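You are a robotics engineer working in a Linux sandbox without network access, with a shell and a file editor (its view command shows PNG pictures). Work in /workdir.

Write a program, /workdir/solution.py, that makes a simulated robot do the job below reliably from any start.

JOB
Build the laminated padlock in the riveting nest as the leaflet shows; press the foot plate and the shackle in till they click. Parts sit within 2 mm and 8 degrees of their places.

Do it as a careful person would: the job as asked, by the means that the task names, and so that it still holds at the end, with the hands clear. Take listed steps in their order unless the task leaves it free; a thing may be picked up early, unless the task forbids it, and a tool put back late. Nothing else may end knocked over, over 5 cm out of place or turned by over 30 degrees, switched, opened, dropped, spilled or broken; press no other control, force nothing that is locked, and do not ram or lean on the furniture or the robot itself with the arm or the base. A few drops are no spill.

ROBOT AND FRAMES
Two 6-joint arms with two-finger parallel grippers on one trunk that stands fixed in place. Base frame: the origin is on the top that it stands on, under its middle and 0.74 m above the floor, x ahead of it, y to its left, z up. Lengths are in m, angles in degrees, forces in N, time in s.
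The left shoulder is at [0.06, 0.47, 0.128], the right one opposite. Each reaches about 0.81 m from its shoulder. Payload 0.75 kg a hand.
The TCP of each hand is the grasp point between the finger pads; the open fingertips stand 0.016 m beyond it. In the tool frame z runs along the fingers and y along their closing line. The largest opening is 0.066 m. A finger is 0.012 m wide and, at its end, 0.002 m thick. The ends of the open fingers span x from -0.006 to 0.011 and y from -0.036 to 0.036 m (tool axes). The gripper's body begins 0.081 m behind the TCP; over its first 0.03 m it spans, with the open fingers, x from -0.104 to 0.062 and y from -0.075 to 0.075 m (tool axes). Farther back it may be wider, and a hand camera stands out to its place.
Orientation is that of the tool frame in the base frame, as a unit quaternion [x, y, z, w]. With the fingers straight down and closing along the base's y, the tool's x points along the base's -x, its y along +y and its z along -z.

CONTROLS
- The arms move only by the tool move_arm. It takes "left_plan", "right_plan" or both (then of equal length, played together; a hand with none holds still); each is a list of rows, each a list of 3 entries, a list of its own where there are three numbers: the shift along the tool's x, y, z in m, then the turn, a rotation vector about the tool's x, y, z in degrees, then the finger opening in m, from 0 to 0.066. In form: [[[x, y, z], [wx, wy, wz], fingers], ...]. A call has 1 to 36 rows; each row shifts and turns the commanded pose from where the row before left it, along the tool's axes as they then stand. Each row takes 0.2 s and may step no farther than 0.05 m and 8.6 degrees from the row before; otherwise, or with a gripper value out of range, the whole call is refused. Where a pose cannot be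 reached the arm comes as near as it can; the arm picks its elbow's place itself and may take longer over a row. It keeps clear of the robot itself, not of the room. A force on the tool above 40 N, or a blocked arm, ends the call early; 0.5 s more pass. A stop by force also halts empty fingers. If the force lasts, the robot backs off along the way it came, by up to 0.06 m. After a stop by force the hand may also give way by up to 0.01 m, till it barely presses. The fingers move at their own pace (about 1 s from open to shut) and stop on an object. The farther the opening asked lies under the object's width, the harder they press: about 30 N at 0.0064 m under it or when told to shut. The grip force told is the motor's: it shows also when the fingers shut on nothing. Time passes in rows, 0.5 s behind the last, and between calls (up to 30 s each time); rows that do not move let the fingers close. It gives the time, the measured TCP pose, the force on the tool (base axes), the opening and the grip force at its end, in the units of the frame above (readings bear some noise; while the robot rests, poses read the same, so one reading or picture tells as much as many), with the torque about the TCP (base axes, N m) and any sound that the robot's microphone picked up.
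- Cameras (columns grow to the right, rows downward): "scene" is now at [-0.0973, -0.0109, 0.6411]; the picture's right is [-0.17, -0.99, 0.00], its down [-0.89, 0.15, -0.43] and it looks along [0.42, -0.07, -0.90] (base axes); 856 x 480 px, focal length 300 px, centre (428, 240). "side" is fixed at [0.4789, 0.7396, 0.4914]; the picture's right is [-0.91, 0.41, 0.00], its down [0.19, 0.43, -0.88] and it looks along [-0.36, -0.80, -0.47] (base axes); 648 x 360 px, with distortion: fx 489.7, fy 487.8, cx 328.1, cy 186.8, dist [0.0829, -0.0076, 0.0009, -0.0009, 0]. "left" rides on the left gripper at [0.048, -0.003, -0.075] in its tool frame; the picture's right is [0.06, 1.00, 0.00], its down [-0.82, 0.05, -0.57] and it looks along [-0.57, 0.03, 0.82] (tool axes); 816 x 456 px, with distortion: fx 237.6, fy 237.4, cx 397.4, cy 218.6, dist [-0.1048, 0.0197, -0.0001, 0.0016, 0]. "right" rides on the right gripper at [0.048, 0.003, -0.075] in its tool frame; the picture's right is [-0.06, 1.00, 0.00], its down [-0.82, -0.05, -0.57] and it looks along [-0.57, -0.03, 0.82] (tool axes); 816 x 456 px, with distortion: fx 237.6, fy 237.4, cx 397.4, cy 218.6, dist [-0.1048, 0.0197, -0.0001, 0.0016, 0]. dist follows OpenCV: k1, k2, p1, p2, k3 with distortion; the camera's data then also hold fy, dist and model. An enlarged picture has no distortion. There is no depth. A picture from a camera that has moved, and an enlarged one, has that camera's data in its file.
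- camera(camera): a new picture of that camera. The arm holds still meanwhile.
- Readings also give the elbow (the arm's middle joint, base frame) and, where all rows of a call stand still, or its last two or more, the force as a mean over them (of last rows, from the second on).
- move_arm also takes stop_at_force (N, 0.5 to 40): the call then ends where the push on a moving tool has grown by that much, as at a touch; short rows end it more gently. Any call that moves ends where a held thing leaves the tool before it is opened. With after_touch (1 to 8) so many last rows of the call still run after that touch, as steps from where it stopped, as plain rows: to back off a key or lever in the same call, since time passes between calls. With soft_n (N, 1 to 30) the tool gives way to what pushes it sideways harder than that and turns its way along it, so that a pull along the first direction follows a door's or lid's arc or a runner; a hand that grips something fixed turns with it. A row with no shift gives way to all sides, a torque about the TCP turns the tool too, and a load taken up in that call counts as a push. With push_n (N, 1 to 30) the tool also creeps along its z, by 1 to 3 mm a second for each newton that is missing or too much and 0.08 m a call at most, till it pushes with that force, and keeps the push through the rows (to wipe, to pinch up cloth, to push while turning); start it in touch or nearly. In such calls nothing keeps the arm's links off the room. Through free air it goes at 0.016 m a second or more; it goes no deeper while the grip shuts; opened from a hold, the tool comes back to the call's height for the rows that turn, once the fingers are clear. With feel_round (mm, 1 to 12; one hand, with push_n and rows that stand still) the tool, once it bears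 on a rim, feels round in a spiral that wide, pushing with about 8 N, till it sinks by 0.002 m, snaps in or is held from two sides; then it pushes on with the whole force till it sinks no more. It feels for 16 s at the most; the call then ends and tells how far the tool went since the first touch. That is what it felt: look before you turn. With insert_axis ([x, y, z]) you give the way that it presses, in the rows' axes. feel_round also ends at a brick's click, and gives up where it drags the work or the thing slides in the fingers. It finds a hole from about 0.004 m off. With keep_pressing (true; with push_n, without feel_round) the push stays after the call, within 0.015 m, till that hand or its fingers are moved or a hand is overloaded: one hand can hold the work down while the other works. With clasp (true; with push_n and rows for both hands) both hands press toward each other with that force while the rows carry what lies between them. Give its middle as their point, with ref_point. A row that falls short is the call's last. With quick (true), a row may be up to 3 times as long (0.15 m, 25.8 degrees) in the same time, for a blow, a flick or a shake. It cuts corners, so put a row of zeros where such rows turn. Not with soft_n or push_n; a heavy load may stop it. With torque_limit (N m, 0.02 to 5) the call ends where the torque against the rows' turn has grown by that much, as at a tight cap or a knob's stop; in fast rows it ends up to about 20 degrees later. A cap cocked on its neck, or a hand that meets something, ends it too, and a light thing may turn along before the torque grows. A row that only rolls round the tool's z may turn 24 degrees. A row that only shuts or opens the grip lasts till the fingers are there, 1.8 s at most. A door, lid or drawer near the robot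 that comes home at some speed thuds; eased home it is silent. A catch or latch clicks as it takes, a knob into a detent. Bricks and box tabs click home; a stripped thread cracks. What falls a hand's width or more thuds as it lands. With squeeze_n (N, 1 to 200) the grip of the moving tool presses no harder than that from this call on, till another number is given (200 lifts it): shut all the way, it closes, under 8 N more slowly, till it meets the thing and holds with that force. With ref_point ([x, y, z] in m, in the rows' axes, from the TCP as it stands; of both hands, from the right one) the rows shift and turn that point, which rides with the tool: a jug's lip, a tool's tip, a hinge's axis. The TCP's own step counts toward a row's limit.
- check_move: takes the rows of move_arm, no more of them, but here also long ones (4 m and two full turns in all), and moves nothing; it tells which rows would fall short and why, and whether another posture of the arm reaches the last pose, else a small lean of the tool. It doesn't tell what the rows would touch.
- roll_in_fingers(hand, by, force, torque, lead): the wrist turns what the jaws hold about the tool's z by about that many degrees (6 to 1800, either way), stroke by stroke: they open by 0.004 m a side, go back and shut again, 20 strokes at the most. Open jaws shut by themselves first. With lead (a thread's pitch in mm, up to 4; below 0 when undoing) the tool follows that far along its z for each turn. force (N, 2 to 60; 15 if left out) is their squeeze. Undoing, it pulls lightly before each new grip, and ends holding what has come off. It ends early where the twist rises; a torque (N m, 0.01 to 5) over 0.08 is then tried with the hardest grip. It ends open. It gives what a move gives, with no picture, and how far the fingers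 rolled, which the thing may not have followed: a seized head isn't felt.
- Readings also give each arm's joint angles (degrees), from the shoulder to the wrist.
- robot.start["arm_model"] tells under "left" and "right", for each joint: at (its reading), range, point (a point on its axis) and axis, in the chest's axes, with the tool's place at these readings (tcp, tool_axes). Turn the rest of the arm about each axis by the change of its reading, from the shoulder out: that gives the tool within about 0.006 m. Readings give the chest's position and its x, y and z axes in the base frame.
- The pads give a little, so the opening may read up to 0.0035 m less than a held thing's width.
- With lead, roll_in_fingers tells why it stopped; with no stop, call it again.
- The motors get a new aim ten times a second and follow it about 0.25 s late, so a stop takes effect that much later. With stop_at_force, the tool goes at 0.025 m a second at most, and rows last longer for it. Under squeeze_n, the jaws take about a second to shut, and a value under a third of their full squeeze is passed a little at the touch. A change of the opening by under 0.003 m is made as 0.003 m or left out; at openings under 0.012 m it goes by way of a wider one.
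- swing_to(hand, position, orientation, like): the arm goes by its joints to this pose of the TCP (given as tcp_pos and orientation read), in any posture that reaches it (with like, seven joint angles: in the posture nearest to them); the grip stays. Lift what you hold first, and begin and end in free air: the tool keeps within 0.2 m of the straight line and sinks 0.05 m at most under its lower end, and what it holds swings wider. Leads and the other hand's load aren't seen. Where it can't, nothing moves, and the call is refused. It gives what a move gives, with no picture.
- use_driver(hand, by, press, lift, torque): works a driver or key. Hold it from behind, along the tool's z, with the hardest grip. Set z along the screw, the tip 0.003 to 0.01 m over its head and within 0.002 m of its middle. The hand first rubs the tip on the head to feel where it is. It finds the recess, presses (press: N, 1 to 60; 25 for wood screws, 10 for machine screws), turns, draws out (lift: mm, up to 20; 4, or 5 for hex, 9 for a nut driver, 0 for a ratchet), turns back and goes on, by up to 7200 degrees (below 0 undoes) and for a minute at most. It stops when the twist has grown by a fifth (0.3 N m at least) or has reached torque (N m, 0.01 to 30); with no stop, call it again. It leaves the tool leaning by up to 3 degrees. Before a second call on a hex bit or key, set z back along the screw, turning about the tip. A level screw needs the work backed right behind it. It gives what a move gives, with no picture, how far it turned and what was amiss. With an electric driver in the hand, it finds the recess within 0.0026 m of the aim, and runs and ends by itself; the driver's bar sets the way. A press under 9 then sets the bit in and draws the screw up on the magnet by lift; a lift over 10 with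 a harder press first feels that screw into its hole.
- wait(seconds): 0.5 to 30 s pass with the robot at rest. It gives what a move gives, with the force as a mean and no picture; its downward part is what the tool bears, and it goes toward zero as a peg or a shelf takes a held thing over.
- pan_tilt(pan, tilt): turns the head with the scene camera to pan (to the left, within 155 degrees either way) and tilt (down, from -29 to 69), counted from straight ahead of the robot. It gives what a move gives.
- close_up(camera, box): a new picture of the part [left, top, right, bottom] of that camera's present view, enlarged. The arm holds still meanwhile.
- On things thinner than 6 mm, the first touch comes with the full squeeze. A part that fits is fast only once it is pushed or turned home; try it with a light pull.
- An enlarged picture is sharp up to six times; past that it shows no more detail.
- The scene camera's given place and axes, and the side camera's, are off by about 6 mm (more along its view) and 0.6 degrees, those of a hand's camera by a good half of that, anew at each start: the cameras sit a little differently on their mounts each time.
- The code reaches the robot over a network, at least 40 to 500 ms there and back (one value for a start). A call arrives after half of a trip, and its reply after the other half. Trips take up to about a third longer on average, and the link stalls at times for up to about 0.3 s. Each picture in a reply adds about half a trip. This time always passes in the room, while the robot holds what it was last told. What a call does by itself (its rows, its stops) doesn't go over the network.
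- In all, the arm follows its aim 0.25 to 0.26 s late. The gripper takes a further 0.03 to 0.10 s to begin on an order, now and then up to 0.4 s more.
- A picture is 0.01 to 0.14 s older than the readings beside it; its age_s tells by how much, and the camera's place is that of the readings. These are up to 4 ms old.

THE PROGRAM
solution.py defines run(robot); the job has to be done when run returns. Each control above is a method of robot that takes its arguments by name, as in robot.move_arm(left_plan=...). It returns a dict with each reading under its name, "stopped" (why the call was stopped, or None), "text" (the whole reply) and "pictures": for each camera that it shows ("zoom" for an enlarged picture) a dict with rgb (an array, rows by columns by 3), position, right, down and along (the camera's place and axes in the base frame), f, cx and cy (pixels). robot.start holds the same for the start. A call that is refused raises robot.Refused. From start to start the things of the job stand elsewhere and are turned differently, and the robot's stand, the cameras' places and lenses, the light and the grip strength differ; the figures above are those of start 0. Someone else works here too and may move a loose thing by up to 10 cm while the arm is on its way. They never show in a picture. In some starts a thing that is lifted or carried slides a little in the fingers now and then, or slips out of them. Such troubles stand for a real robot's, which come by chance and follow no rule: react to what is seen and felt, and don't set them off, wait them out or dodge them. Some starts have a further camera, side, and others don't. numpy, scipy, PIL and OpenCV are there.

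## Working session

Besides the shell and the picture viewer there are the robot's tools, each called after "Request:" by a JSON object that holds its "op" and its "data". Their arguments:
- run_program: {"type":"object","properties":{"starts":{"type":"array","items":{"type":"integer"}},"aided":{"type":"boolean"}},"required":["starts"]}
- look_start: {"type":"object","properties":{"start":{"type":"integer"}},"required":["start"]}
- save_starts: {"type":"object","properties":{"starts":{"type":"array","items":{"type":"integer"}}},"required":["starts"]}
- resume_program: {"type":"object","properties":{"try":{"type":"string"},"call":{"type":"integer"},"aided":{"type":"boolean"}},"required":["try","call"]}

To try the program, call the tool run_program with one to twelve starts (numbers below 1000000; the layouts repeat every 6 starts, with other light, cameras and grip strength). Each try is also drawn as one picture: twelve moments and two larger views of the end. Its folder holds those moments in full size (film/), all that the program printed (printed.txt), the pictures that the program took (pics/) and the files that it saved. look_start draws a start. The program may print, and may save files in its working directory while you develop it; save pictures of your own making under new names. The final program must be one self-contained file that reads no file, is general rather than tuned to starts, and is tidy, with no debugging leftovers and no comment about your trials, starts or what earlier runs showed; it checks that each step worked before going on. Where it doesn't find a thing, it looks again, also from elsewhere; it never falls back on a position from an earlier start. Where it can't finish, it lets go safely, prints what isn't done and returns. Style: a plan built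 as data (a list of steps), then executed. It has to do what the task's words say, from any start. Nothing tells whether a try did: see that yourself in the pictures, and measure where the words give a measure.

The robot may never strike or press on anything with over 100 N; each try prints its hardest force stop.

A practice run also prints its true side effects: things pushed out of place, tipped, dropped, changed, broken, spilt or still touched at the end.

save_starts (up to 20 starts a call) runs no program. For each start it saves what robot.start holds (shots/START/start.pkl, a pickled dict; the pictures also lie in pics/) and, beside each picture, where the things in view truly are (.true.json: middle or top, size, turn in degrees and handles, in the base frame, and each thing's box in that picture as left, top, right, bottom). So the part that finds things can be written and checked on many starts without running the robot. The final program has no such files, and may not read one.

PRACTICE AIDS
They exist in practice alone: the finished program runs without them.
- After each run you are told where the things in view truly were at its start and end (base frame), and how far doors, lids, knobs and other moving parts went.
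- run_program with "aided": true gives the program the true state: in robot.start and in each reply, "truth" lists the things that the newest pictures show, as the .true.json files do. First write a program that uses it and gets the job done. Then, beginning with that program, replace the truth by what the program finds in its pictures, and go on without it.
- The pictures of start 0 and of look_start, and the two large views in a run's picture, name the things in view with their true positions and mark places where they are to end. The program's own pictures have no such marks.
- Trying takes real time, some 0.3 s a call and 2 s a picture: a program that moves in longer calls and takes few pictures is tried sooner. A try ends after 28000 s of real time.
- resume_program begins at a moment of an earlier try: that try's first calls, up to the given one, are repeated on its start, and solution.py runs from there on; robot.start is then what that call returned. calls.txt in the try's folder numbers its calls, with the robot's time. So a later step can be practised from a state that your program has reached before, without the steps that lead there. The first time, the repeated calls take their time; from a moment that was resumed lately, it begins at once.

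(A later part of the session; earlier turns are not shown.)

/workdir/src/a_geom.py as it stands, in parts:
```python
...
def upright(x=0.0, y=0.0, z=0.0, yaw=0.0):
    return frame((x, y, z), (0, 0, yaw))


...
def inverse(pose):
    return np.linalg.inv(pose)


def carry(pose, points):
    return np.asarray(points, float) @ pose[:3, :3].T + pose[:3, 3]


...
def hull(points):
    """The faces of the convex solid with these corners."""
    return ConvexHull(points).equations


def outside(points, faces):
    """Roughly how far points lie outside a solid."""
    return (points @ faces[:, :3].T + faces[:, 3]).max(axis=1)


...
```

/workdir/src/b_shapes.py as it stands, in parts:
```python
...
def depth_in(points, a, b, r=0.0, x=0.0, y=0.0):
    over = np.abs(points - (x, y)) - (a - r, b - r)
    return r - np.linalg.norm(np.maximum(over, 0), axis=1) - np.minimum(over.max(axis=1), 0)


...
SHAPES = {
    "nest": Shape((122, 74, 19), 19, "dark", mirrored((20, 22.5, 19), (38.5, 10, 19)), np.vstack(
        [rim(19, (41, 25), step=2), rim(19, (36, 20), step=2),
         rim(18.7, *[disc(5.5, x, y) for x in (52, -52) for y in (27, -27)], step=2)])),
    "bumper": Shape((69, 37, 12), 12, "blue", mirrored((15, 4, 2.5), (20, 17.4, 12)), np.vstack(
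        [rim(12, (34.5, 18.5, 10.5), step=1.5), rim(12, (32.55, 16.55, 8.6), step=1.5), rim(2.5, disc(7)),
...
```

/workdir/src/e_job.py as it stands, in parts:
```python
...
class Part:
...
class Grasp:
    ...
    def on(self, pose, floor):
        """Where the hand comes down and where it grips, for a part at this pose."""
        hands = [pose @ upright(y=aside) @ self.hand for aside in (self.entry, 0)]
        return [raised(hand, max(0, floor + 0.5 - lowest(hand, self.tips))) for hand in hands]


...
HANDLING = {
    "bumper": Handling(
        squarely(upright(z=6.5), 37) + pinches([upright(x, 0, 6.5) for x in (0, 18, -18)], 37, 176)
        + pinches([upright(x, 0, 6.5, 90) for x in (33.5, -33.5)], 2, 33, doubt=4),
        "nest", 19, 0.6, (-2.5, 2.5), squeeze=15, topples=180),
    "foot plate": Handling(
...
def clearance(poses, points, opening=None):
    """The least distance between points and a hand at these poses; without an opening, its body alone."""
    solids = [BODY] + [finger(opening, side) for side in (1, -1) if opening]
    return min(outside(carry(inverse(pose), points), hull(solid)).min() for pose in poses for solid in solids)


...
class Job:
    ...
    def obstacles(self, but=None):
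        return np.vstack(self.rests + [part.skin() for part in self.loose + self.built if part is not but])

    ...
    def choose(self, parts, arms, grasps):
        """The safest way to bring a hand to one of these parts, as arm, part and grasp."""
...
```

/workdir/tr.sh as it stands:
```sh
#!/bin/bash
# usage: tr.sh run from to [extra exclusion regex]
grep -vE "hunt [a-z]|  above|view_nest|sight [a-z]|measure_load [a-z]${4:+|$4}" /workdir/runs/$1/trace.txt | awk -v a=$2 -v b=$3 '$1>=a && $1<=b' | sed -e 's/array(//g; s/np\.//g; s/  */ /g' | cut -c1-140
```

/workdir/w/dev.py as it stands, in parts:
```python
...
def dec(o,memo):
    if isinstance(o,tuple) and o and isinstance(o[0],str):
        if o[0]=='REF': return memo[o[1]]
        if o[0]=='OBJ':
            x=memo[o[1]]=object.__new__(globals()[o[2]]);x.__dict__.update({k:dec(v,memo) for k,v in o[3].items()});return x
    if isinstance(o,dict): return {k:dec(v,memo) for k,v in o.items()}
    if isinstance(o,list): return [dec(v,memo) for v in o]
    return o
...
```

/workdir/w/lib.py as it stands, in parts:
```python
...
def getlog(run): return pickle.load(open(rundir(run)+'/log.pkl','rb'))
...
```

Request:
{"op": "run_program", "data": {"starts": [60,61,62,63,64,65,66,67,68,69,70,71]}}

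```text
start 60: the program ran to its end; ended at 742 s after 658 calls; force stops 0; side effects: none; picture: runs/052_start60/film.png
truly, at the start (base frame, m): padlock bumper middle [0.198, 0.227, 0.006], turned 78.0 degrees; bore plate middle [0.025, -0.305, 0.02], turned 175.0 degrees; bore plate middle [0.034, -0.244, 0.02], turned 170.0 degrees; bore plate middle [0.043, -0.182, 0.02], turned 173.0 degrees; bore plate middle [0.052, -0.121, 0.02], turned 169.0 degrees; latch plate middle [0.26, -0.254, 0.02], turned -167.0 degrees; latch plate middle [0.25, -0.193, 0.02], turned -172.0 degrees; latch plate middle [0.24, -0.132, 0.02], turned -169.0 degrees; shackle plate middle [0.229, -0.071, 0.02], turned -173.0 degrees; shackle plate middle [0.219, -0.01, 0.02], turned -167.0 degrees; padlock core middle [0.198, 0.064, 0.011], turned 108.0 degrees; padlock cam middle [0.106, 0.221, 0.006], turned 103.0 degrees; locking dog middle [0.159, 0.305, 0.006], turned 73.0 degrees; locking dog middle [0.028, 0.297, 0.006], turned 61.0 degrees; riveted foot plate middle [0.304, 0.237, 0.022], turned 111.0 degrees; padlock shackle middle [0.025, 0.144, 0.043], turned 77.0 degrees
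truly, at the end (base frame, m): padlock bumper middle [0.105, 0.005, 0.02], turned 90.0 degrees; bore plate middle [0.105, 0.005, 0.034], turned 90.0 degrees; bore plate middle [0.105, 0.005, 0.022], turned 90.0 degrees; bore plate middle [0.105, 0.005, 0.026], turned 90.0 degrees; bore plate middle [0.105, 0.005, 0.03], turned 90.0 degrees; latch plate middle [0.105, 0.004, 0.038], turned -90.0 degrees; latch plate middle [0.105, 0.005, 0.042], turned -90.0 degrees; latch plate middle [0.105, 0.004, 0.046], turned -90.0 degrees; shackle plate middle [0.105, 0.004, 0.05], turned -90.0 degrees; shackle plate middle [0.105, 0.004, 0.054], turned -90.0 degrees; padlock core middle [0.105, 0.005, 0.031], turned 90.0 degrees; padlock cam middle [0.105, 0.005, 0.042], turned 90.0 degrees; locking dog middle [0.105, -0.006, 0.042], turned 90.0 degrees; locking dog middle [0.105, 0.015, 0.042], turned 90.0 degrees; riveted foot plate middle [0.105, 0.005, 0.038], turned 90.0 degrees; padlock shackle middle [0.105, 0.005, 0.074], turned 90.0 degrees
The padlock is built.

start 61: the program ran to its end; ended at 788 s after 686 calls; force stops 0; side effects: none; picture: runs/052_start61/film.png
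truly, at the start (base frame, m): padlock bumper middle [0.308, 0.133, 0.006], turned 97.0 degrees; bore plate middle [0.099, -0.313, 0.02], turned -151.0 degrees; bore plate middle [0.072, -0.258, 0.02], turned -156.0 degrees; bore plate middle [0.045, -0.202, 0.02], turned -153.0 degrees; bore plate middle [0.018, -0.146, 0.02], turned -157.0 degrees; latch plate middle [0.214, -0.29, 0.02], turned -172.0 degrees; latch plate middle [0.209, -0.228, 0.02], turned -177.0 degrees; latch plate middle [0.203, -0.167, 0.02], turned -174.0 degrees; shackle plate middle [0.198, -0.105, 0.02], turned -178.0 degrees; shackle plate middle [0.193, -0.043, 0.02], turned -172.0 degrees; padlock core middle [0.09, 0.154, 0.011], turned 92.0 degrees; padlock cam middle [0.212, 0.156, 0.006], turned 120.0 degrees; locking dog middle [0.078, 0.263, 0.006], turned 59.0 degrees; locking dog middle [0.193, 0.227, 0.006], turned 75.0 degrees; riveted foot plate middle [0.15, 0.253, 0.022], turned 87.0 degrees; padlock shackle middle [-0.002, 0.246, 0.043], turned 111.0 degrees
truly, at the end (base frame, m): padlock bumper middle [0.105, 0.005, 0.02], turned 90.0 degrees; bore plate middle [0.105, 0.005, 0.034], turned -90.0 degrees; bore plate middle [0.105, 0.005, 0.022], turned -90.0 degrees; bore plate middle [0.105, 0.005, 0.026], turned -90.0 degrees; bore plate middle [0.106, 0.005, 0.03], turned -90.0 degrees; latch plate middle [0.105, 0.004, 0.038], turned -90.0 degrees; latch plate middle [0.106, 0.005, 0.042], turned -90.0 degrees; latch plate middle [0.106, 0.004, 0.046], turned -90.0 degrees; shackle plate middle [0.105, 0.004, 0.05], turned -90.0 degrees; shackle plate middle [0.105, 0.004, 0.054], turned -90.0 degrees; padlock core middle [0.105, 0.005, 0.031], turned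 90.0 degrees; padlock cam middle [0.105, 0.005, 0.042], turned 90.0 degrees; locking dog middle [0.106, 0.015, 0.042], turned 90.0 degrees; locking dog middle [0.105, -0.006, 0.042], turned 90.0 degrees; riveted foot plate middle [0.105, 0.005, 0.038], turned 90.0 degrees; padlock shackle middle [0.105, 0.005, 0.074], turned 90.0 degrees
put bumper: it can't be made out from close by
The padlock is built.

start 62: the program ran to its end; ended at 1366 s after 803 calls; force stops 0; side effects: none; picture: runs/052_start62/film.png
truly, at the start (base frame, m): padlock bumper middle [0.133, 0.219, 0.006], turned 98.0 degrees; bore plate middle [0.064, -0.29, 0.02], turned -175.0 degrees; bore plate middle [0.062, -0.228, 0.02], turned 180.0 degrees; bore plate middle [0.06, -0.166, 0.02], turned -177.0 degrees; bore plate middle [0.058, -0.104, 0.02], turned 179.0 degrees; latch plate middle [0.297, -0.214, 0.02], turned -168.0 degrees; latch plate middle [0.287, -0.152, 0.02], turned -173.0 degrees; latch plate middle [0.277, -0.091, 0.02], turned -170.0 degrees; shackle plate middle [0.267, -0.03, 0.02], turned -174.0 degrees; shackle plate middle [0.257, 0.031, 0.02], turned -168.0 degrees; padlock core middle [0.26, 0.101, 0.011], turned 120.0 degrees; padlock cam middle [0.259, 0.23, 0.006], turned 105.0 degrees; locking dog middle [0.177, 0.323, 0.006], turned 46.0 degrees; locking dog middle [0.258, 0.306, 0.006], turned 121.0 degrees; riveted foot plate middle [0.344, 0.296, 0.022], turned 101.0 degrees; padlock shackle middle [0.003, 0.201, 0.043], turned 74.0 degrees
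truly, at the end (base frame, m): padlock bumper middle [0.155, 0.055, 0.02], turned 90.0 degrees; bore plate middle [0.155, 0.055, 0.022], turned -89.0 degrees; bore plate middle [0.155, 0.055, 0.026], turned -90.0 degrees; bore plate middle [0.155, 0.055, 0.03], turned -90.0 degrees; bore plate middle [0.155, 0.055, 0.034], turned 90.0 degrees; latch plate middle [0.155, 0.055, 0.038], turned -90.0 degrees; latch plate middle [0.155, 0.055, 0.042], turned -90.0 degrees; latch plate middle [0.155, 0.055, 0.046], turned -90.0 degrees; shackle plate middle [0.155, 0.055, 0.05], turned -90.0 degrees; shackle plate middle [0.155, 0.055, 0.054], turned -90.0 degrees; padlock core middle [0.155, 0.055, 0.031], turned 90.0 degrees; padlock cam middle [0.155, 0.055, 0.042], turned 90.0 degrees; locking dog middle [0.155, 0.045, 0.042], turned 90.0 degrees; locking dog middle [0.155, 0.065, 0.042], turned 90.0 degrees; riveted foot plate middle [0.155, 0.055, 0.038], turned 90.0 degrees; padlock shackle middle [0.155, 0.055, 0.074], turned 90.0 degrees
put foot plate: it can't be made out from close by
STOPPED 177 stopped (right hand): the held thing left the tool; the commanded pose is now the measured one
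put bore plate: it slipped out of the fingers
STOPPED 201 stopped (right hand): the held thing left the tool; the commanded pose is now the measured one
put bore plate: it slipped out of the fingers
STOPPED 229 stopped (right hand): the held thing left the tool; the commanded pose is now the measured one
put bore plate: it slipped out of the fingers
STOPPED 368 stopped (right hand): the held thing left the tool; the commanded pose is now the measured one
put bore plate: it slipped out of the fingers
STOPPED 744 stopped (left hand): the held thing left the tool; the commanded pose is now the measured one
put shackle: it slipped out of the fingers
The padlock is built.

start 63: the program ran to its end; ended at 1263 s after 761 calls; force stops 0; side effects: none; picture: runs/052_start63/film.png
truly, at the start (base frame, m): padlock bumper middle [0.082, -0.101, 0.006], turned -102.0 degrees; bore plate middle [0.325, 0.225, 0.02], turned -2.0 degrees; bore plate middle [0.32, 0.164, 0.02], turned -7.0 degrees; bore plate middle [0.315, 0.102, 0.02], turned -4.0 degrees; bore plate middle [0.31, 0.04, 0.02], turned -8.0 degrees; latch plate middle [0.072, 0.332, 0.02], turned 0.0 degrees; latch plate middle [0.069, 0.27, 0.02], turned -5.0 degrees; latch plate middle [0.066, 0.208, 0.02], turned -2.0 degrees; shackle plate middle [0.063, 0.146, 0.02], turned -6.0 degrees; shackle plate middle [0.06, 0.084, 0.02], turned 0.0 degrees; padlock core middle [0.234, -0.131, 0.011], turned -106.0 degrees; padlock cam middle [0.272, -0.147, 0.006], turned -55.0 degrees; locking dog middle [0.114, -0.248, 0.006], turned -97.0 degrees; locking dog middle [0.155, -0.39, 0.006], turned -50.0 degrees; riveted foot plate middle [0.097, -0.315, 0.022], turned -62.0 degrees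; padlock shackle middle [0.265, -0.286, 0.043], turned -112.0 degrees
truly, at the end (base frame, m): padlock bumper middle [0.195, -0.005, 0.02], turned -90.0 degrees; bore plate middle [0.195, -0.005, 0.022], turned -90.0 degrees; bore plate middle [0.195, -0.005, 0.026], turned -90.0 degrees; bore plate middle [0.195, -0.005, 0.03], turned -90.0 degrees; bore plate middle [0.195, -0.005, 0.034], turned -90.0 degrees; latch plate middle [0.195, -0.004, 0.046], turned -90.0 degrees; latch plate middle [0.195, -0.004, 0.038], turned -90.0 degrees; latch plate middle [0.195, -0.005, 0.042], turned -90.0 degrees; shackle plate middle [0.195, -0.004, 0.05], turned -90.0 degrees; shackle plate middle [0.195, -0.004, 0.054], turned -90.0 degrees; padlock core middle [0.195, -0.005, 0.031], turned -90.0 degrees; padlock cam middle [0.195, -0.005, 0.042], turned -90.0 degrees; locking dog middle [0.195, 0.006, 0.042], turned -90.0 degrees; locking dog middle [0.195, -0.015, 0.042], turned -90.0 degrees; riveted foot plate middle [0.195, -0.005, 0.038], turned -90.0 degrees; padlock shackle middle [0.195, -0.005, 0.074], turned -90.0 degrees
The padlock is built.

start 64: the program ran to its end; ended at 967 s after 681 calls; force stops 0; side effects: none; picture: runs/052_start64/film.png
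truly, at the start (base frame, m): padlock bumper middle [0.178, 0.21, 0.006], turned 103.0 degrees; bore plate middle [0.093, -0.311, 0.02], turned -143.0 degrees; bore plate middle [0.059, -0.26, 0.02], turned -148.0 degrees; bore plate middle [0.024, -0.208, 0.02], turned -145.0 degrees; bore plate middle [-0.01, -0.157, 0.02], turned -149.0 degrees; latch plate middle [0.193, -0.344, 0.02], turned 162.0 degrees; latch plate middle [0.215, -0.286, 0.02], turned 157.0 degrees; latch plate middle [0.238, -0.228, 0.02], turned 160.0 degrees; shackle plate middle [0.26, -0.171, 0.02], turned 156.0 degrees; shackle plate middle [0.283, -0.113, 0.02], turned 162.0 degrees; padlock core middle [0.108, 0.18, 0.011], turned 121.0 degrees; padlock cam middle [0.066, 0.114, 0.006], turned 118.0 degrees; locking dog middle [0.049, 0.288, 0.006], turned 70.0 degrees; locking dog middle [-0.013, 0.369, 0.006], turned 106.0 degrees; riveted foot plate middle [0.226, 0.299, 0.022], turned 87.0 degrees; padlock shackle middle [0.017, 0.197, 0.043], turned 76.0 degrees
truly, at the end (base frame, m): padlock bumper middle [0.105, 0.005, 0.02], turned 90.0 degrees; bore plate middle [0.105, 0.005, 0.022], turned -90.0 degrees; bore plate middle [0.105, 0.005, 0.026], turned -90.0 degrees; bore plate middle [0.105, 0.005, 0.03], turned -90.0 degrees; bore plate middle [0.105, 0.005, 0.034], turned -90.0 degrees; latch plate middle [0.105, 0.005, 0.038], turned -90.0 degrees; latch plate middle [0.105, 0.005, 0.042], turned -90.0 degrees; latch plate middle [0.105, 0.005, 0.046], turned -90.0 degrees; shackle plate middle [0.105, 0.005, 0.05], turned -90.0 degrees; shackle plate middle [0.105, 0.005, 0.054], turned -90.0 degrees; padlock core middle [0.105, 0.005, 0.031], turned 90.0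 degrees; padlock cam middle [0.105, 0.006, 0.042], turned 90.0 degrees; locking dog middle [0.105, 0.015, 0.042], turned 90.0 degrees; riveted foot plate middle [0.105, 0.005, 0.038], turned 90.0 degrees; padlock shackle middle [0.105, 0.005, 0.074], turned 90.0 degrees; long plate rest middle [0.238, -0.228, 0.009], turned 69.0 degrees
The padlock is built.

start 65: the program ran to its end; ended at 972 s after 747 calls; force stops 0; side effects: none; picture: runs/052_start65/film.png
truly, at the start (base frame, m): padlock bumper middle [0.299, 0.078, 0.006], turned 116.0 degrees; bore plate middle [0.014, -0.298, 0.02], turned 176.0 degrees; bore plate middle [0.021, -0.237, 0.02], turned 171.0 degrees; bore plate middle [0.028, -0.175, 0.02], turned 174.0 degrees; bore plate middle [0.036, -0.114, 0.02], turned 170.0 degrees; latch plate middle [0.29, -0.409, 0.02], turned -162.0 degrees; latch plate middle [0.274, -0.349, 0.02], turned -167.0 degrees; latch plate middle [0.258, -0.289, 0.02], turned -164.0 degrees; shackle plate middle [0.242, -0.229, 0.02], turned -168.0 degrees; shackle plate middle [0.227, -0.169, 0.02], turned -162.0 degrees; padlock core middle [-0.008, 0.168, 0.011], turned 61.0 degrees; padlock cam middle [0.209, 0.226, 0.006], turned 115.0 degrees; locking dog middle [0.151, 0.258, 0.006], turned 72.0 degrees; locking dog middle [-0.025, 0.249, 0.006], turned 114.0 degrees; riveted foot plate middle [0.278, 0.182, 0.022], turned 70.0 degrees; padlock shackle middle [0.047, 0.278, 0.043], turned 96.0 degrees
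truly, at the end (base frame, m): padlock bumper middle [0.105, 0.005, 0.02], turned 90.0 degrees; bore plate middle [0.105, 0.005, 0.022], turned 90.0 degrees; bore plate middle [0.105, 0.005, 0.026], turned 90.0 degrees; bore plate middle [0.105, 0.005, 0.03], turned 90.0 degrees; bore plate middle [0.105, 0.005, 0.034], turned 90.0 degrees; latch plate middle [0.106, 0.005, 0.038], turned -90.0 degrees; latch plate middle [0.105, 0.005, 0.042], turned -90.0 degrees; latch plate middle [0.105, 0.005, 0.046], turned -90.0 degrees; shackle plate middle [0.105, 0.005, 0.05], turned -90.0 degrees; shackle plate middle [0.106, 0.005, 0.054], turned -90.0 degrees; padlock core middle [0.106, 0.005, 0.031], turned 90.0 degrees; padlock cam middle [0.105, 0.005, 0.042], turned 90.0 degrees; locking dog middle [0.105, 0.015, 0.042], turned 90.0 degrees; locking dog middle [0.105, -0.006, 0.042], turned 90.0 degrees; riveted foot plate middle [0.105, 0.005, 0.038], turned 90.0 degrees; padlock shackle middle [0.105, 0.005, 0.074], turned 90.0 degrees
STOPPED 304 stopped (right hand): the held thing left the tool; the commanded pose is now the measured one
put bore plate: it slipped out of the fingers
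put dog: the fingers didn't close on it
The padlock is built.

start 66: the program ran to its end; ended at 927 s after 672 calls; force stops 1, the hardest at 49 N; side effects: none; picture: runs/052_start66/film.png
truly, at the start (base frame, m): padlock bumper middle [0.198, 0.227, 0.006], turned 78.0 degrees; bore plate middle [0.025, -0.305, 0.02], turned 175.0 degrees; bore plate middle [0.034, -0.244, 0.02], turned 170.0 degrees; bore plate middle [0.043, -0.182, 0.02], turned 173.0 degrees; bore plate middle [0.052, -0.121, 0.02], turned 169.0 degrees; latch plate middle [0.26, -0.254, 0.02], turned -167.0 degrees; latch plate middle [0.25, -0.193, 0.02], turned -172.0 degrees; latch plate middle [0.24, -0.132, 0.02], turned -169.0 degrees; shackle plate middle [0.229, -0.071, 0.02], turned -173.0 degrees; shackle plate middle [0.219, -0.01, 0.02], turned -167.0 degrees; padlock core middle [0.198, 0.064, 0.011], turned 108.0 degrees; padlock cam middle [0.106, 0.221, 0.006], turned 103.0 degrees; locking dog middle [0.159, 0.305, 0.006], turned 73.0 degrees; locking dog middle [0.028, 0.297, 0.006], turned 61.0 degrees; riveted foot plate middle [0.304, 0.237, 0.022], turned 111.0 degrees; padlock shackle middle [0.025, 0.144, 0.043], turned 77.0 degrees
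truly, at the end (base frame, m): padlock bumper middle [0.105, 0.005, 0.02], turned 90.0 degrees; bore plate middle [0.106, 0.005, 0.034], turned -90.0 degrees; bore plate middle [0.105, 0.004, 0.022], turned 90.0 degrees; bore plate middle [0.105, 0.005, 0.026], turned 90.0 degrees; bore plate middle [0.105, 0.005, 0.03], turned 90.0 degrees; latch plate middle [0.106, 0.004, 0.038], turned -90.0 degrees; latch plate middle [0.166, -0.03, 0.002], turned -106.0 degrees; latch plate middle [0.24, -0.132, 0.02], turned -169.0 degrees; shackle plate middle [0.229, -0.071, 0.02], turned -173.0 degrees; shackle plate middle [0.219, -0.01, 0.02], turned -168.0 degrees; padlock core middle [0.105, 0.005, 0.031], turned 90.0 degrees; padlock cam middle [0.105, 0.005, 0.042], turned 90.0 degrees; locking dog middle [0.105, -0.006, 0.042], turned 90.0 degrees; locking dog middle [0.105, 0.015, 0.042], turned 90.0 degrees; riveted foot plate middle [0.105, 0.005, 0.038], turned 90.0 degrees; padlock shackle middle [0.025, 0.144, 0.043], turned 77.0 degrees
STOPPED 233 stopped (left hand): the held thing left the tool; the commanded pose is now the measured one
STOPPED 531 stopped (right hand): the held thing left the tool; the commanded pose is now the measured one
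put latch plate: it slipped out of the fingers
put latch plate: the fingers don't get down beside it
put latch plate: the fingers don't get down beside it
put latch plate: the fingers don't get down beside it
put latch plate: the fingers don't get down beside it
put latch plate: the fingers don't get down beside it
put latch plate: the fingers don't get down beside it
STOPPED 665 stopped (right hand): the force on the tool passed its limit at 49 N (the readings are from after the stop); the commanded pose is now the measured one
put latch plate: the hand was stopped on its way
Not done: put latch plate, put latch plate, put shackle plate, put shackle plate, put shackle, press shackle, clear

start 67: the program ran to its end; ended at 846 s after 665 calls; force stops 0; side effects: none; picture: runs/052_start67/film.png
truly, at the start (base frame, m): padlock bumper middle [0.308, 0.133, 0.006], turned 97.0 degrees; bore plate middle [0.099, -0.313, 0.02], turned -151.0 degrees; bore plate middle [0.072, -0.258, 0.02], turned -156.0 degrees; bore plate middle [0.045, -0.202, 0.02], turned -153.0 degrees; bore plate middle [0.018, -0.146, 0.02], turned -157.0 degrees; latch plate middle [0.214, -0.29, 0.02], turned -172.0 degrees; latch plate middle [0.209, -0.228, 0.02], turned -177.0 degrees; latch plate middle [0.203, -0.166, 0.02], turned -174.0 degrees; shackle plate middle [0.198, -0.105, 0.02], turned -178.0 degrees; shackle plate middle [0.193, -0.043, 0.02], turned -172.0 degrees; padlock core middle [0.09, 0.154, 0.011], turned 92.0 degrees; padlock cam middle [0.212, 0.156, 0.006], turned 120.0 degrees; locking dog middle [0.078, 0.263, 0.006], turned 59.0 degrees; locking dog middle [0.193, 0.227, 0.006], turned 75.0 degrees; riveted foot plate middle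 [0.15, 0.253, 0.022], turned 87.0 degrees; padlock shackle middle [-0.002, 0.246, 0.043], turned 111.0 degrees
truly, at the end (base frame, m): padlock bumper middle [0.105, 0.005, 0.02], turned 90.0 degrees; bore plate middle [0.105, 0.005, 0.034], turned -90.0 degrees; bore plate middle [0.105, 0.005, 0.022], turned -90.0 degrees; bore plate middle [0.105, 0.005, 0.026], turned -90.0 degrees; bore plate middle [0.105, 0.005, 0.03], turned -90.0 degrees; latch plate middle [0.105, 0.004, 0.038], turned -90.0 degrees; latch plate middle [0.105, 0.005, 0.042], turned -90.0 degrees; latch plate middle [0.105, 0.005, 0.046], turned -90.0 degrees; shackle plate middle [0.105, 0.004, 0.05], turned -90.0 degrees; shackle plate middle [0.105, 0.004, 0.054], turned -90.0 degrees; padlock core middle [0.105, 0.005, 0.031], turned 90.0 degrees; padlock cam middle [0.105, 0.005, 0.042], turned 90.0 degrees; locking dog middle [0.105, 0.015, 0.042], turned 90.0 degrees; locking dog middle [0.105, -0.006, 0.042], turned 90.0 degrees; riveted foot plate middle [0.105, 0.005, 0.038], turned 90.0 degrees; padlock shackle middle [0.105, 0.005, 0.074], turned 90.0 degrees
put bumper: it can't be made out from close by
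The padlock is built.

start 68: the program ran to its end; ended at 947 s after 642 calls; force stops 0; side effects: none; picture: runs/052_start68/film.png
truly, at the start (base frame, m): padlock bumper middle [0.133, 0.219, 0.006], turned 98.0 degrees; bore plate middle [0.064, -0.29, 0.02], turned -175.0 degrees; bore plate middle [0.062, -0.228, 0.02], turned 180.0 degrees; bore plate middle [0.06, -0.166, 0.02], turned -177.0 degrees; bore plate middle [0.058, -0.104, 0.02], turned 179.0 degrees; latch plate middle [0.297, -0.214, 0.02], turned -168.0 degrees; latch plate middle [0.287, -0.152, 0.02], turned -173.0 degrees; latch plate middle [0.277, -0.091, 0.02], turned -170.0 degrees; shackle plate middle [0.267, -0.03, 0.02], turned -174.0 degrees; shackle plate middle [0.257, 0.031, 0.02], turned -168.0 degrees; padlock core middle [0.26, 0.101, 0.011], turned 120.0 degrees; padlock cam middle [0.259, 0.23, 0.006], turned 105.0 degrees; locking dog middle [0.178, 0.323, 0.006], turned 46.0 degrees; locking dog middle [0.258, 0.306, 0.006], turned 121.0 degrees; riveted foot plate middle [0.345, 0.295, 0.022], turned 101.0 degrees; padlock shackle middle [0.003, 0.201, 0.043], turned 74.0 degrees
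truly, at the end (base frame, m): padlock bumper middle [0.155, 0.055, 0.02], turned 90.0 degrees; bore plate middle [0.155, 0.054, 0.023], turned -90.0 degrees; bore plate middle [0.155, 0.055, 0.027], turned -90.0 degrees; bore plate middle [0.155, 0.055, 0.031], turned -90.0 degrees; bore plate middle [0.155, 0.055, 0.035], turned -90.0 degrees; latch plate middle [0.155, 0.055, 0.039], turned -90.0 degrees; latch plate middle [0.155, 0.055, 0.043], turned -90.0 degrees; latch plate middle [0.155, 0.055, 0.047], turned -90.0 degrees; shackle plate middle [0.155, 0.054, 0.051], turned -90.0 degrees; shackle plate middle [0.155, 0.054, 0.055], turned -90.0 degrees; padlock core middle [0.155, 0.055, 0.031], turned 90.0 degrees; padlock cam middle [0.155, 0.055, 0.042], turned 90.0 degrees; locking dog middle [0.155, 0.044, 0.042], turned 90.0 degrees; locking dog middle [0.155, 0.065, 0.042], turned 90.0 degrees; riveted foot plate middle [0.155, 0.055, 0.038], turned 90.0 degrees; padlock shackle middle [0.155, 0.055, 0.074], turned 90.0 degrees
The padlock is built.

start 69: the program ran to its end; ended at 1365 s after 875 calls; force stops 0; side effects: none; picture: runs/052_start69/film.png
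truly, at the start (base frame, m): padlock bumper middle [0.082, -0.101, 0.006], turned -102.0 degrees; bore plate middle [0.325, 0.225, 0.02], turned -2.0 degrees; bore plate middle [0.32, 0.164, 0.02], turned -7.0 degrees; bore plate middle [0.315, 0.102, 0.02], turned -4.0 degrees; bore plate middle [0.31, 0.04, 0.02], turned -8.0 degrees; latch plate middle [0.072, 0.332, 0.02], turned 0.0 degrees; latch plate middle [0.069, 0.27, 0.02], turned -5.0 degrees; latch plate middle [0.066, 0.208, 0.02], turned -2.0 degrees; shackle plate middle [0.063, 0.146, 0.02], turned -6.0 degrees; shackle plate middle [0.06, 0.084, 0.02], turned 0.0 degrees; padlock core middle [0.234, -0.131, 0.011], turned -106.0 degrees; padlock cam middle [0.272, -0.147, 0.006], turned -55.0 degrees; locking dog middle [0.114, -0.248, 0.006], turned -97.0 degrees; locking dog middle [0.155, -0.39, 0.006], turned -50.0 degrees; riveted foot plate middle [0.097, -0.315, 0.022], turned -62.0 degrees; padlock shackle middle [0.265, -0.286, 0.043], turned -112.0 degrees
truly, at the end (base frame, m): padlock bumper middle [0.195, -0.005, 0.02], turned -90.0 degrees; bore plate middle [0.195, -0.005, 0.022], turned -90.0 degrees; bore plate middle [0.195, -0.005, 0.026], turned -90.0 degrees; bore plate middle [0.195, -0.005, 0.03], turned -90.0 degrees; bore plate middle [0.195, -0.005, 0.034], turned -90.0 degrees; latch plate middle [0.195, -0.004, 0.046], turned 90.0 degrees; latch plate middle [0.195, -0.004, 0.038], turned 90.0 degrees; latch plate middle [0.195, -0.004, 0.042], turned -90.0 degrees; shackle plate middle [0.195, -0.004, 0.05], turned -90.0 degrees; shackle plate middle [0.195, -0.004, 0.054], turned -90.0 degrees; padlock core middle [0.195, -0.005, 0.031], turned -90.0 degrees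; padlock cam middle [0.195, -0.005, 0.042], turned -90.0 degrees; locking dog middle [0.195, 0.006, 0.042], turned -90.0 degrees; riveted foot plate middle [0.195, -0.005, 0.038], turned -90.0 degrees; padlock shackle middle [0.195, -0.005, 0.074], turned -90.0 degrees; shackle stand middle [0.265, -0.287, 0.012], turned -112.0 degrees
STOPPED 111 stopped (right hand): the held thing left the tool; the commanded pose is now the measured one
put foot plate: it slipped out of the fingers
STOPPED 358 stopped in row 1 (left hand): the held thing left the tool; the commanded pose is now the measured one
put latch plate: it slipped out of the fingers
STOPPED 544 stopped (right hand): the held thing left the tool; the commanded pose is now the measured one
put dog: it slipped out of the fingers
The padlock is built.

start 70: the program ran to its end; ended at 997 s after 791 calls; force stops 0; side effects: none; picture: runs/052_start70/film.png
truly, at the start (base frame, m): padlock bumper middle [0.178, 0.21, 0.006], turned 103.0 degrees; bore plate middle [0.093, -0.311, 0.02], turned -143.0 degrees; bore plate middle [0.059, -0.26, 0.02], turned -148.0 degrees; bore plate middle [0.024, -0.208, 0.02], turned -145.0 degrees; bore plate middle [-0.01, -0.157, 0.02], turned -149.0 degrees; latch plate middle [0.193, -0.344, 0.02], turned 162.0 degrees; latch plate middle [0.215, -0.286, 0.02], turned 157.0 degrees; latch plate middle [0.238, -0.228, 0.02], turned 160.0 degrees; shackle plate middle [0.26, -0.171, 0.02], turned 156.0 degrees; shackle plate middle [0.283, -0.113, 0.02], turned 162.0 degrees; padlock core middle [0.108, 0.18, 0.011], turned 121.0 degrees; padlock cam middle [0.066, 0.114, 0.006], turned 118.0 degrees; locking dog middle [0.049, 0.288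, 0.006], turned 70.0 degrees; locking dog middle [-0.013, 0.369, 0.006], turned 106.0 degrees; riveted foot plate middle [0.226, 0.299, 0.022], turned 87.0 degrees; padlock shackle middle [0.017, 0.197, 0.043], turned 76.0 degrees
truly, at the end (base frame, m): padlock bumper middle [0.105, 0.005, 0.02], turned 90.0 degrees; bore plate middle [0.105, 0.004, 0.034], turned -90.0 degrees; bore plate middle [0.105, 0.005, 0.022], turned -90.0 degrees; bore plate middle [0.105, 0.004, 0.026], turned -90.0 degrees; bore plate middle [0.105, 0.004, 0.03], turned -90.0 degrees; latch plate middle [0.105, 0.004, 0.038], turned 90.0 degrees; latch plate middle [0.105, 0.004, 0.042], turned -90.0 degrees; latch plate middle [0.105, 0.005, 0.046], turned -90.0 degrees; shackle plate middle [0.105, 0.005, 0.05], turned -90.0 degrees; shackle plate middle [0.105, 0.005, 0.054], turned 90.0 degrees; padlock core middle [0.105, 0.004, 0.031], turned 90.0 degrees; padlock cam middle [0.105, 0.005, 0.042], turned -90.0 degrees; locking dog middle [0.105, 0.015, 0.042], turned 90.0 degrees; riveted foot plate middle [0.105, 0.005, 0.038], turned 90.0 degrees; padlock shackle middle [0.105, 0.005, 0.074], turned 90.0 degrees; long plate rest middle [0.238, -0.228, 0.009], turned 69.0 degrees
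STOPPED 309 stopped (right hand): the held thing left the tool; the commanded pose is now the measured one
put latch plate: it slipped out of the fingers
put dog: it doesn't sit in its place
put dog: it can't be made out from close by
STOPPED 698 stopped (right hand): the held thing left the tool; the commanded pose is now the measured one
put shackle plate: it slipped out of the fingers
The padlock is built.

start 71: the program ran to its end; ended at 733 s after 687 calls; force stops 0; side effects: none; picture: runs/052_start71/film.png
truly, at the start (base frame, m): padlock bumper middle [0.299, 0.078, 0.006], turned 116.0 degrees; bore plate middle [0.014, -0.298, 0.02], turned 176.0 degrees; bore plate middle [0.021, -0.237, 0.02], turned 171.0 degrees; bore plate middle [0.028, -0.175, 0.02], turned 174.0 degrees; bore plate middle [0.036, -0.114, 0.02], turned 170.0 degrees; latch plate middle [0.29, -0.409, 0.02], turned -162.0 degrees; latch plate middle [0.274, -0.349, 0.02], turned -167.0 degrees; latch plate middle [0.258, -0.289, 0.02], turned -164.0 degrees; shackle plate middle [0.242, -0.229, 0.02], turned -168.0 degrees; shackle plate middle [0.227, -0.169, 0.02], turned -162.0 degrees; padlock core middle [-0.008, 0.168, 0.011], turned 61.0 degrees; padlock cam middle [0.21, 0.226, 0.006], turned 115.0 degrees; locking dog middle [0.151, 0.258, 0.006], turned 72.0 degrees; locking dog middle [-0.024, 0.249, 0.006], turned 114.0 degrees; riveted foot plate middle [0.278, 0.182, 0.022], turned 70.0 degrees; padlock shackle middle [0.047, 0.278, 0.043], turned 96.0 degrees
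truly, at the end (base frame, m): padlock bumper middle [0.105, 0.005, 0.02], turned 90.0 degrees; bore plate middle [0.105, 0.005, 0.022], turned 90.0 degrees; bore plate middle [0.105, 0.005, 0.026], turned 90.0 degrees; bore plate middle [0.106, 0.005, 0.03], turned 90.0 degrees; bore plate middle [0.105, 0.005, 0.034], turned 90.0 degrees; latch plate middle [0.106, 0.004, 0.038], turned -90.0 degrees; latch plate middle [0.105, 0.005, 0.042], turned -90.0 degrees; latch plate middle [0.105, 0.005, 0.046], turned -90.0 degrees; shackle plate middle [0.106, 0.004, 0.05], turned -90.0 degrees; shackle plate middle [0.106, 0.004, 0.054], turned -90.0 degrees; padlock core middle [0.106, 0.005, 0.031], turned 90.0 degrees; padlock cam middle [0.106, 0.005, 0.042], turned 90.0 degrees; locking dog middle [0.106, 0.015, 0.042], turned 90.0 degrees; locking dog middle [0.105, -0.006, 0.042], turned 90.0 degrees; riveted foot plate middle [0.105, 0.005, 0.038], turned 90.0 degrees; padlock shackle middle [0.105, 0.004, 0.074], turned 90.0 degrees
STOPPED 215 stopped (left hand): the held thing left the tool; the commanded pose is now the measured one
STOPPED 217 stopped in row 4 (left hand): the held thing left the tool; the commanded pose is now the measured one
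STOPPED 271 stopped (right hand): the held thing left the tool; the commanded pose is now the measured one
put bore plate: it slipped out of the fingers
The padlock is built.
```

```bash
cd /workdir && ./tr.sh 052_start66 528 680 "confirm|survey|HEARD|shake|find_seat" | head -50; for s in 61 67; do ./tr.sh 052_start$s 28 70 "confirm|survey|HEARD|shake|find_seat|calibrate|find_fing" | head -9; done
```

```text
531 STOPPED stopped (right hand): the held thing left the tool; the commanded pose is now the measured one
532 SETBACK it slipped out of the fingers
532 holding NO 0.0
544 hunt ('latch plate', [162.3, -34.3, 0.9]), 'tilt 0')
544 TAKE right latch plate [162.3 -34.3 0.9] r447 roll-2 lean0 side0 rel0 w 32 True doubt 0 body 38 room -4
548 sight ('latch plate', '0.89', [162.1, -33.9, 0.6]), True)
551 land [ 0. 0.7 13.2]
551 SETBACK the fingers don't get down beside it
563 hunt ('latch plate', [162. , -34. , 1.1]), 'tilt 0')
563 TAKE right latch plate [162. -34. 1.1] r447 roll-92 lean0 side0 rel0 w 64 False doubt 12 body 39 room -2
567 sight ('latch plate', '0.90', [162.5, -34.1, 0.6]), True)
570 land [-0.2 -0.5 13.5]
570 SETBACK the fingers don't get down beside it
582 hunt ('latch plate', [162.1, -34.1, 1.2]), 'tilt 0')
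582 TAKE right latch plate [162.1 -34.1 1.2] r447 roll86 lean10 side0 rel10 w 64 False doubt 12 body 46 room -2
586 sight ('latch plate', '0.90', [162. , -34.1, 0.5]), True)
589 land [-0.9 0.3 12.9]
589 SETBACK the fingers don't get down beside it
601 hunt ('latch plate', [162.1, -33.9, 1.1]), 'tilt 0')
601 TAKE right latch plate [162.1 -33.9 1.1] r430 roll-3 lean0 side-5 rel6 w 32 False doubt 6 body 46 room -3
605 sight ('latch plate', '0.88', [162.2, -34.1, 1. ]), True)
608 land [ 0.8 -0.7 12.4]
608 SETBACK the fingers don't get down beside it
620 hunt ('latch plate', [161.9, -34.8, 0.9]), 'tilt 0')
620 TAKE right latch plate [161.9 -34.8 0.9] r447 roll-2 lean10 side0 rel10 w 32 False doubt 0 body 38 room -3
624 sight ('latch plate', '0.89', [162.3, -34.2, 0.9]), True)
627 land [-3.5 0.9 13.8]
627 SETBACK the fingers don't get down beside it
639 hunt ('latch plate', [162.3, -34.1, 1.1]), 'tilt 0')
639 TAKE right latch plate [162.3 -34.1 1.1] r447 roll-92 lean-10 side0 rel10 w 64 False doubt 12 body 46 room -2
643 sight ('latch plate', '0.89', [162.5, -34.4, 0.4]), True)
646 land [ 1. -1. 12.9]
646 SETBACK the fingers don't get down beside it
658 hunt ('latch plate', [162. , -34.3, 1. ]), 'tilt 0')
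658 TAKE right latch plate [162. -34.3 1. ] r429 roll-3 lean10 side0 rel10 w 32 False doubt 4 body 41 room -3
662 sight ('latch plate', '0.89', [161.9, -34.4, 1. ]), True)
665 STOPPED stopped (right hand): the force on the tool passed its limit at 49 N (the readings are from after the stop); the commanded pose 
665 SETBACK the hand was stopped on its way
665 SETBACK tried too often
665 STEP 20 clear 0.0 t=920 cpu=325
30 STEP 2 put bumper 14 t=63 cpu=37
34 sight ('bumper', '0.97', [305.3, 143.6, -0.1]), False_)
34 TAKE left bumper [305.3 143.6 -0.1] r408 roll-29 lean0 side0 rel0 w 37 True doubt 0 body 88 room 54
38 sight ('bumper', '0.07', [305.3, 143.6, -0.1]), False_)
38 SETBACK it can't be made out from close by
56 sight ('bumper', '0.96', [254.2, 136. , -0.1]), False_)
56 TAKE left bumper [254.2 136. -0.1] r386 roll-23 lean0 side0 rel0 w 37 True doubt 0 body 76 room 23
60 sight ('bumper', '0.95', [254. , 135.4, 0.3]), False_)
63 land [0. 0. 0.]
30 STEP 2 put bumper 14 t=66 cpu=41
34 sight ('bumper', '0.92', [310.5, 135.1, 0.1]), False_)
34 TAKE left bumper [310.5 135.1 0.1] r418 roll-29 lean0 side0 rel0 w 37 True doubt 0 body 89 room 52
38 sight ('bumper', '0.04', [310.5, 135.1, 0.1]), False_)
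38 SETBACK it can't be made out from close by
56 sight ('bumper', '0.92', [242.9, 92.2, 0.3]), False_)
56 TAKE left bumper [242.9 92.2 0.3] r419 roll-13 lean0 side0 rel0 w 37 True doubt 0 body 82 room 56
60 sight ('bumper', '0.91', [243.3, 90.8, 0.4]), False_)
65 land [ 0.3 -0.5 0.5]
```

```bash
cd /workdir && n=$(grep -m1 "didn't close" runs/052_start65/trace.txt | cut -d' ' -f1); ./tr.sh 052_start65 $((n-22)) $((n+45)) "confirm|survey|HEARD|shake|find_seat"; echo; n=$(grep -m1 "doesn't sit" runs/052_start70/trace.txt | cut -d' ' -f1); ./tr.sh 052_start70 $((n-30)) $((n+80)) "confirm|survey|HEARD|find_seat"
```

```text
448 inspect cam 0.80 [ 0.5 -0.2 0.8 0.4 1.1 -0.1]
448 STEP 12 put dog 36.5 t=574 cpu=127
452 sight ('dog', '0.78', [160.3, 265.1, -0.2]), False_)
452 TAKE left dog [160.3 265.1 -0.2] r227 roll-44 lean0 side0 rel0 w 14 True doubt 0 body 26 room 26
456 sight ('dog', '0.79', [159.9, 263.7, 0.2]), False_)
459 land [-0.2 0.2 0.3]
461 holding NO 0.0
464 SETBACK the fingers didn't close on it
476 hunt ('dog', [203.3, 327. , -0.6]), 'tilt 3')
476 TAKE left dog [203.3 327. -0.6] r202 roll-69 lean2 side2 rel0 w 14 True doubt 0 body 74 room 67
480 sight ('dog', '0.82', [201.6, 326.9, -0.8]), True)
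483 land [-0.4 -0. 0.5]
490 measure_load ([-0.5, 0. , 0.3, -0.1, 0.2, -0.1]), 12.9)
499 land [ 0.5 -0.1 -0.3]
509 inspect dog 0.70 [ 0.6 -0.1 1.1 -0.2 0.5 -0.2]
509 STEP 13 put dog 36.5 t=701 cpu=206

398 sight ('dog', '0.85', [ 45.4, 276.4, -0.1]), False_)
398 TAKE left dog [ 45.4 276.4 -0.1] r193 roll-15 lean0 side0 rel0 w 14 True doubt 0 body 24 room 24
402 sight ('dog', '0.84', [ 46.4, 276.2, -0. ]), False_)
405 land [ 0.3 0.3 -0.2]
413 measure_load ([-2.9, 0.6, -6.2, 0. , -1.3, 0.1]), 12.7)
418 land [ 0.1 -0.2 -0.1]
428 inspect dog 0.37 [ 0.7 0.1 0.4 -0.1 1.2 -0.2]
428 SETBACK it doesn't sit in its place
437 inspect dog 0.40 [-0.1 -0.2 1.6 0.4 -0.2 -0.2]
445 hunt ('dog', [103. , 6.9, 37.9]), 'tilt 19')
445 TAKE right dog [103. 6.9 37.9] r477 roll-1 lean-3 side-4 rel24 w 14 False doubt 4 body 78 room 1
449 sight ('dog', '0.87', [103.9, 8.1, 38.4]), True)
454 land [ 0.4 0.1 -0.2]
461 land [-0.3 -0.2 -0.9]
465 put_aside ([ 140. , -200. , 0.3]), 'tilt 0')
469 sight ('dog', '0.66', [ 138.5, -199.8, -0.1]), False_)
475 hunt ('dog', [ 140. , -199.2, -1.3]), 'tilt 1')
475 TAKE right dog [ 140. -199.2 -1.3] r281 roll-3 lean-1 side0 rel0 w 14 True doubt 0 body 72 room 39
479 sight ('dog', '0.78', [ 138.9, -198.7, -0.5]), True_)
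482 land [-0.5 0.4 0.5]
489 measure_load ([-0.7, -0.1, 0.3, 0.4, -1.9, 0.8]), 13.0)
492 land [ 0.1 -0.3 0.2]
496 measure_load ([-0.8, -0.1, 0.1, 0.4, -2.2, 0.8]), 12.7)
501 land [0. 0.3 0.1]
```

```bash
cd /workdir && sed -n '/^def corners/,$p' src/a_geom.py | head -70; cd w; cat > t57.py <<'EOF'
from lib import *
exec(open('/workdir/w/dev.py').read().split("STATES={}")[0].split("Setback.__init__=setback")[1])
from scipy.spatial import cKDTree
import time
def restore(r,i): return dec(pickle.loads(getlog(r)['states'][i][1]),{})
kind=sys.argv[1];N=int(sys.argv[2]);S=SHAPES[kind];rooms=[];t=time.time();used=Counter()
for r in ('052_start60','052_start61','052_start62','052_start63'):
    job=restore(r,9);rng=np.random.default_rng(1);loose=list(job.loose)
    P=np.vstack([job.posts,job.obstacles()]);P=P[P[:,2]<20];k=0
    while k<N:
        pose=upright(*(job.nest[:2,3]+rng.uniform(-130,130,2)),0,rng.uniform(0,360))
        d=depth_in(carry(inverse(pose),P)[:,:2],S.size[0]/2,S.size[1]/2,8*S.large).max()
        if d>-1 or d<-12 or min(outside(pose[None,:3,3]+(0,0,5),hull(s))[0] for s in job.rests)<0 or np.hypot(*pose[:2,3])<50: continue
        k+=1;part=Part(kind,pose,True);job.loose=loose+[part]
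        try:
            arm,p,g=job.choose([part],job.arms,HANDLING[kind].grasps)
            rooms.append(clearance(g.on(pose,0),job.obstacles(part),g.opening));used[(g.width,g.opening,g.entry!=0,g.builds)]+=1
        except Setback: rooms.append(-20)
rooms=np.array(rooms);print(len(rooms),'none',(rooms==-20).sum(),'<-1.5',((rooms<-1.5)&(rooms>-20)).sum(),'<0',((rooms<0)&(rooms>=-1.5)).sum(),'<1.5',((rooms<1.5)&(rooms>=0)).sum(),dict(used),'%.0fs'%(time.time()-t))
EOF
python3 t57.py "latch plate" 20 & python3 t57.py dog 10; wait
```

```text
def corners(low, high):
    return np.array([(x, y, z) for x in (low[0], high[0]) for y in (low[1], high[1])
                     for z in (low[2], high[2])], float)


def slab(a, b, z):
    """Points all over a level rectangle with half sides a and b."""
    return np.array([(x, y, z) for x in np.linspace(-a, a, int(a / 2) + 2) for y in np.linspace(-b, b, int(b / 2) + 2)])


def block(a, b, low, high):
    """Points all over the top of a block, and its lower corners."""
    return np.vstack([slab(a, b, high), corners((-a, -b, low), (a, b, low))])


def column(x, y, *tiers):
    """Points round an upright stack of cylinders, each given by its radius and its heights."""
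    return np.array([(x + r * np.cos(a), y + r * np.sin(a), z) for r, low, high in tiers
                     for z in np.arange(low, high + 1, 15) for a in np.arange(0, 2 * np.pi, 6 / r)])


def hull(points):
    """The faces of the convex solid with these corners."""
    return ConvexHull(points).equations


def outside(points, faces):
    """Roughly how far points lie outside a solid."""
    return (points @ faces[:, :3].T + faces[:, 3]).max(axis=1)


def hidden(points, hulls):
    """Which points lie behind one of these solids, seen from the origin."""
    out = np.zeros(len(points), bool)
    for faces in hulls:
        rate = 1e-12 - points @ faces[:, :3].T
        cross = 1 - faces[:, 3] / rate
        enter = np.where(rate < 0, cross, 0).max(axis=1)
        out |= enter < np.where(rate > 0, cross, 1).min(axis=1)
    return out


80 none 1 <-1.5 3 <0 2 <1.5 3 {(64, 66.0, True, False): 9, (32, 48, False, True): 28, (32, 48, False, False): 42} 286s
Still running in the background as job /tmp/bash_jobs.1000/abcd63dabcd3 (pid 7055).
```

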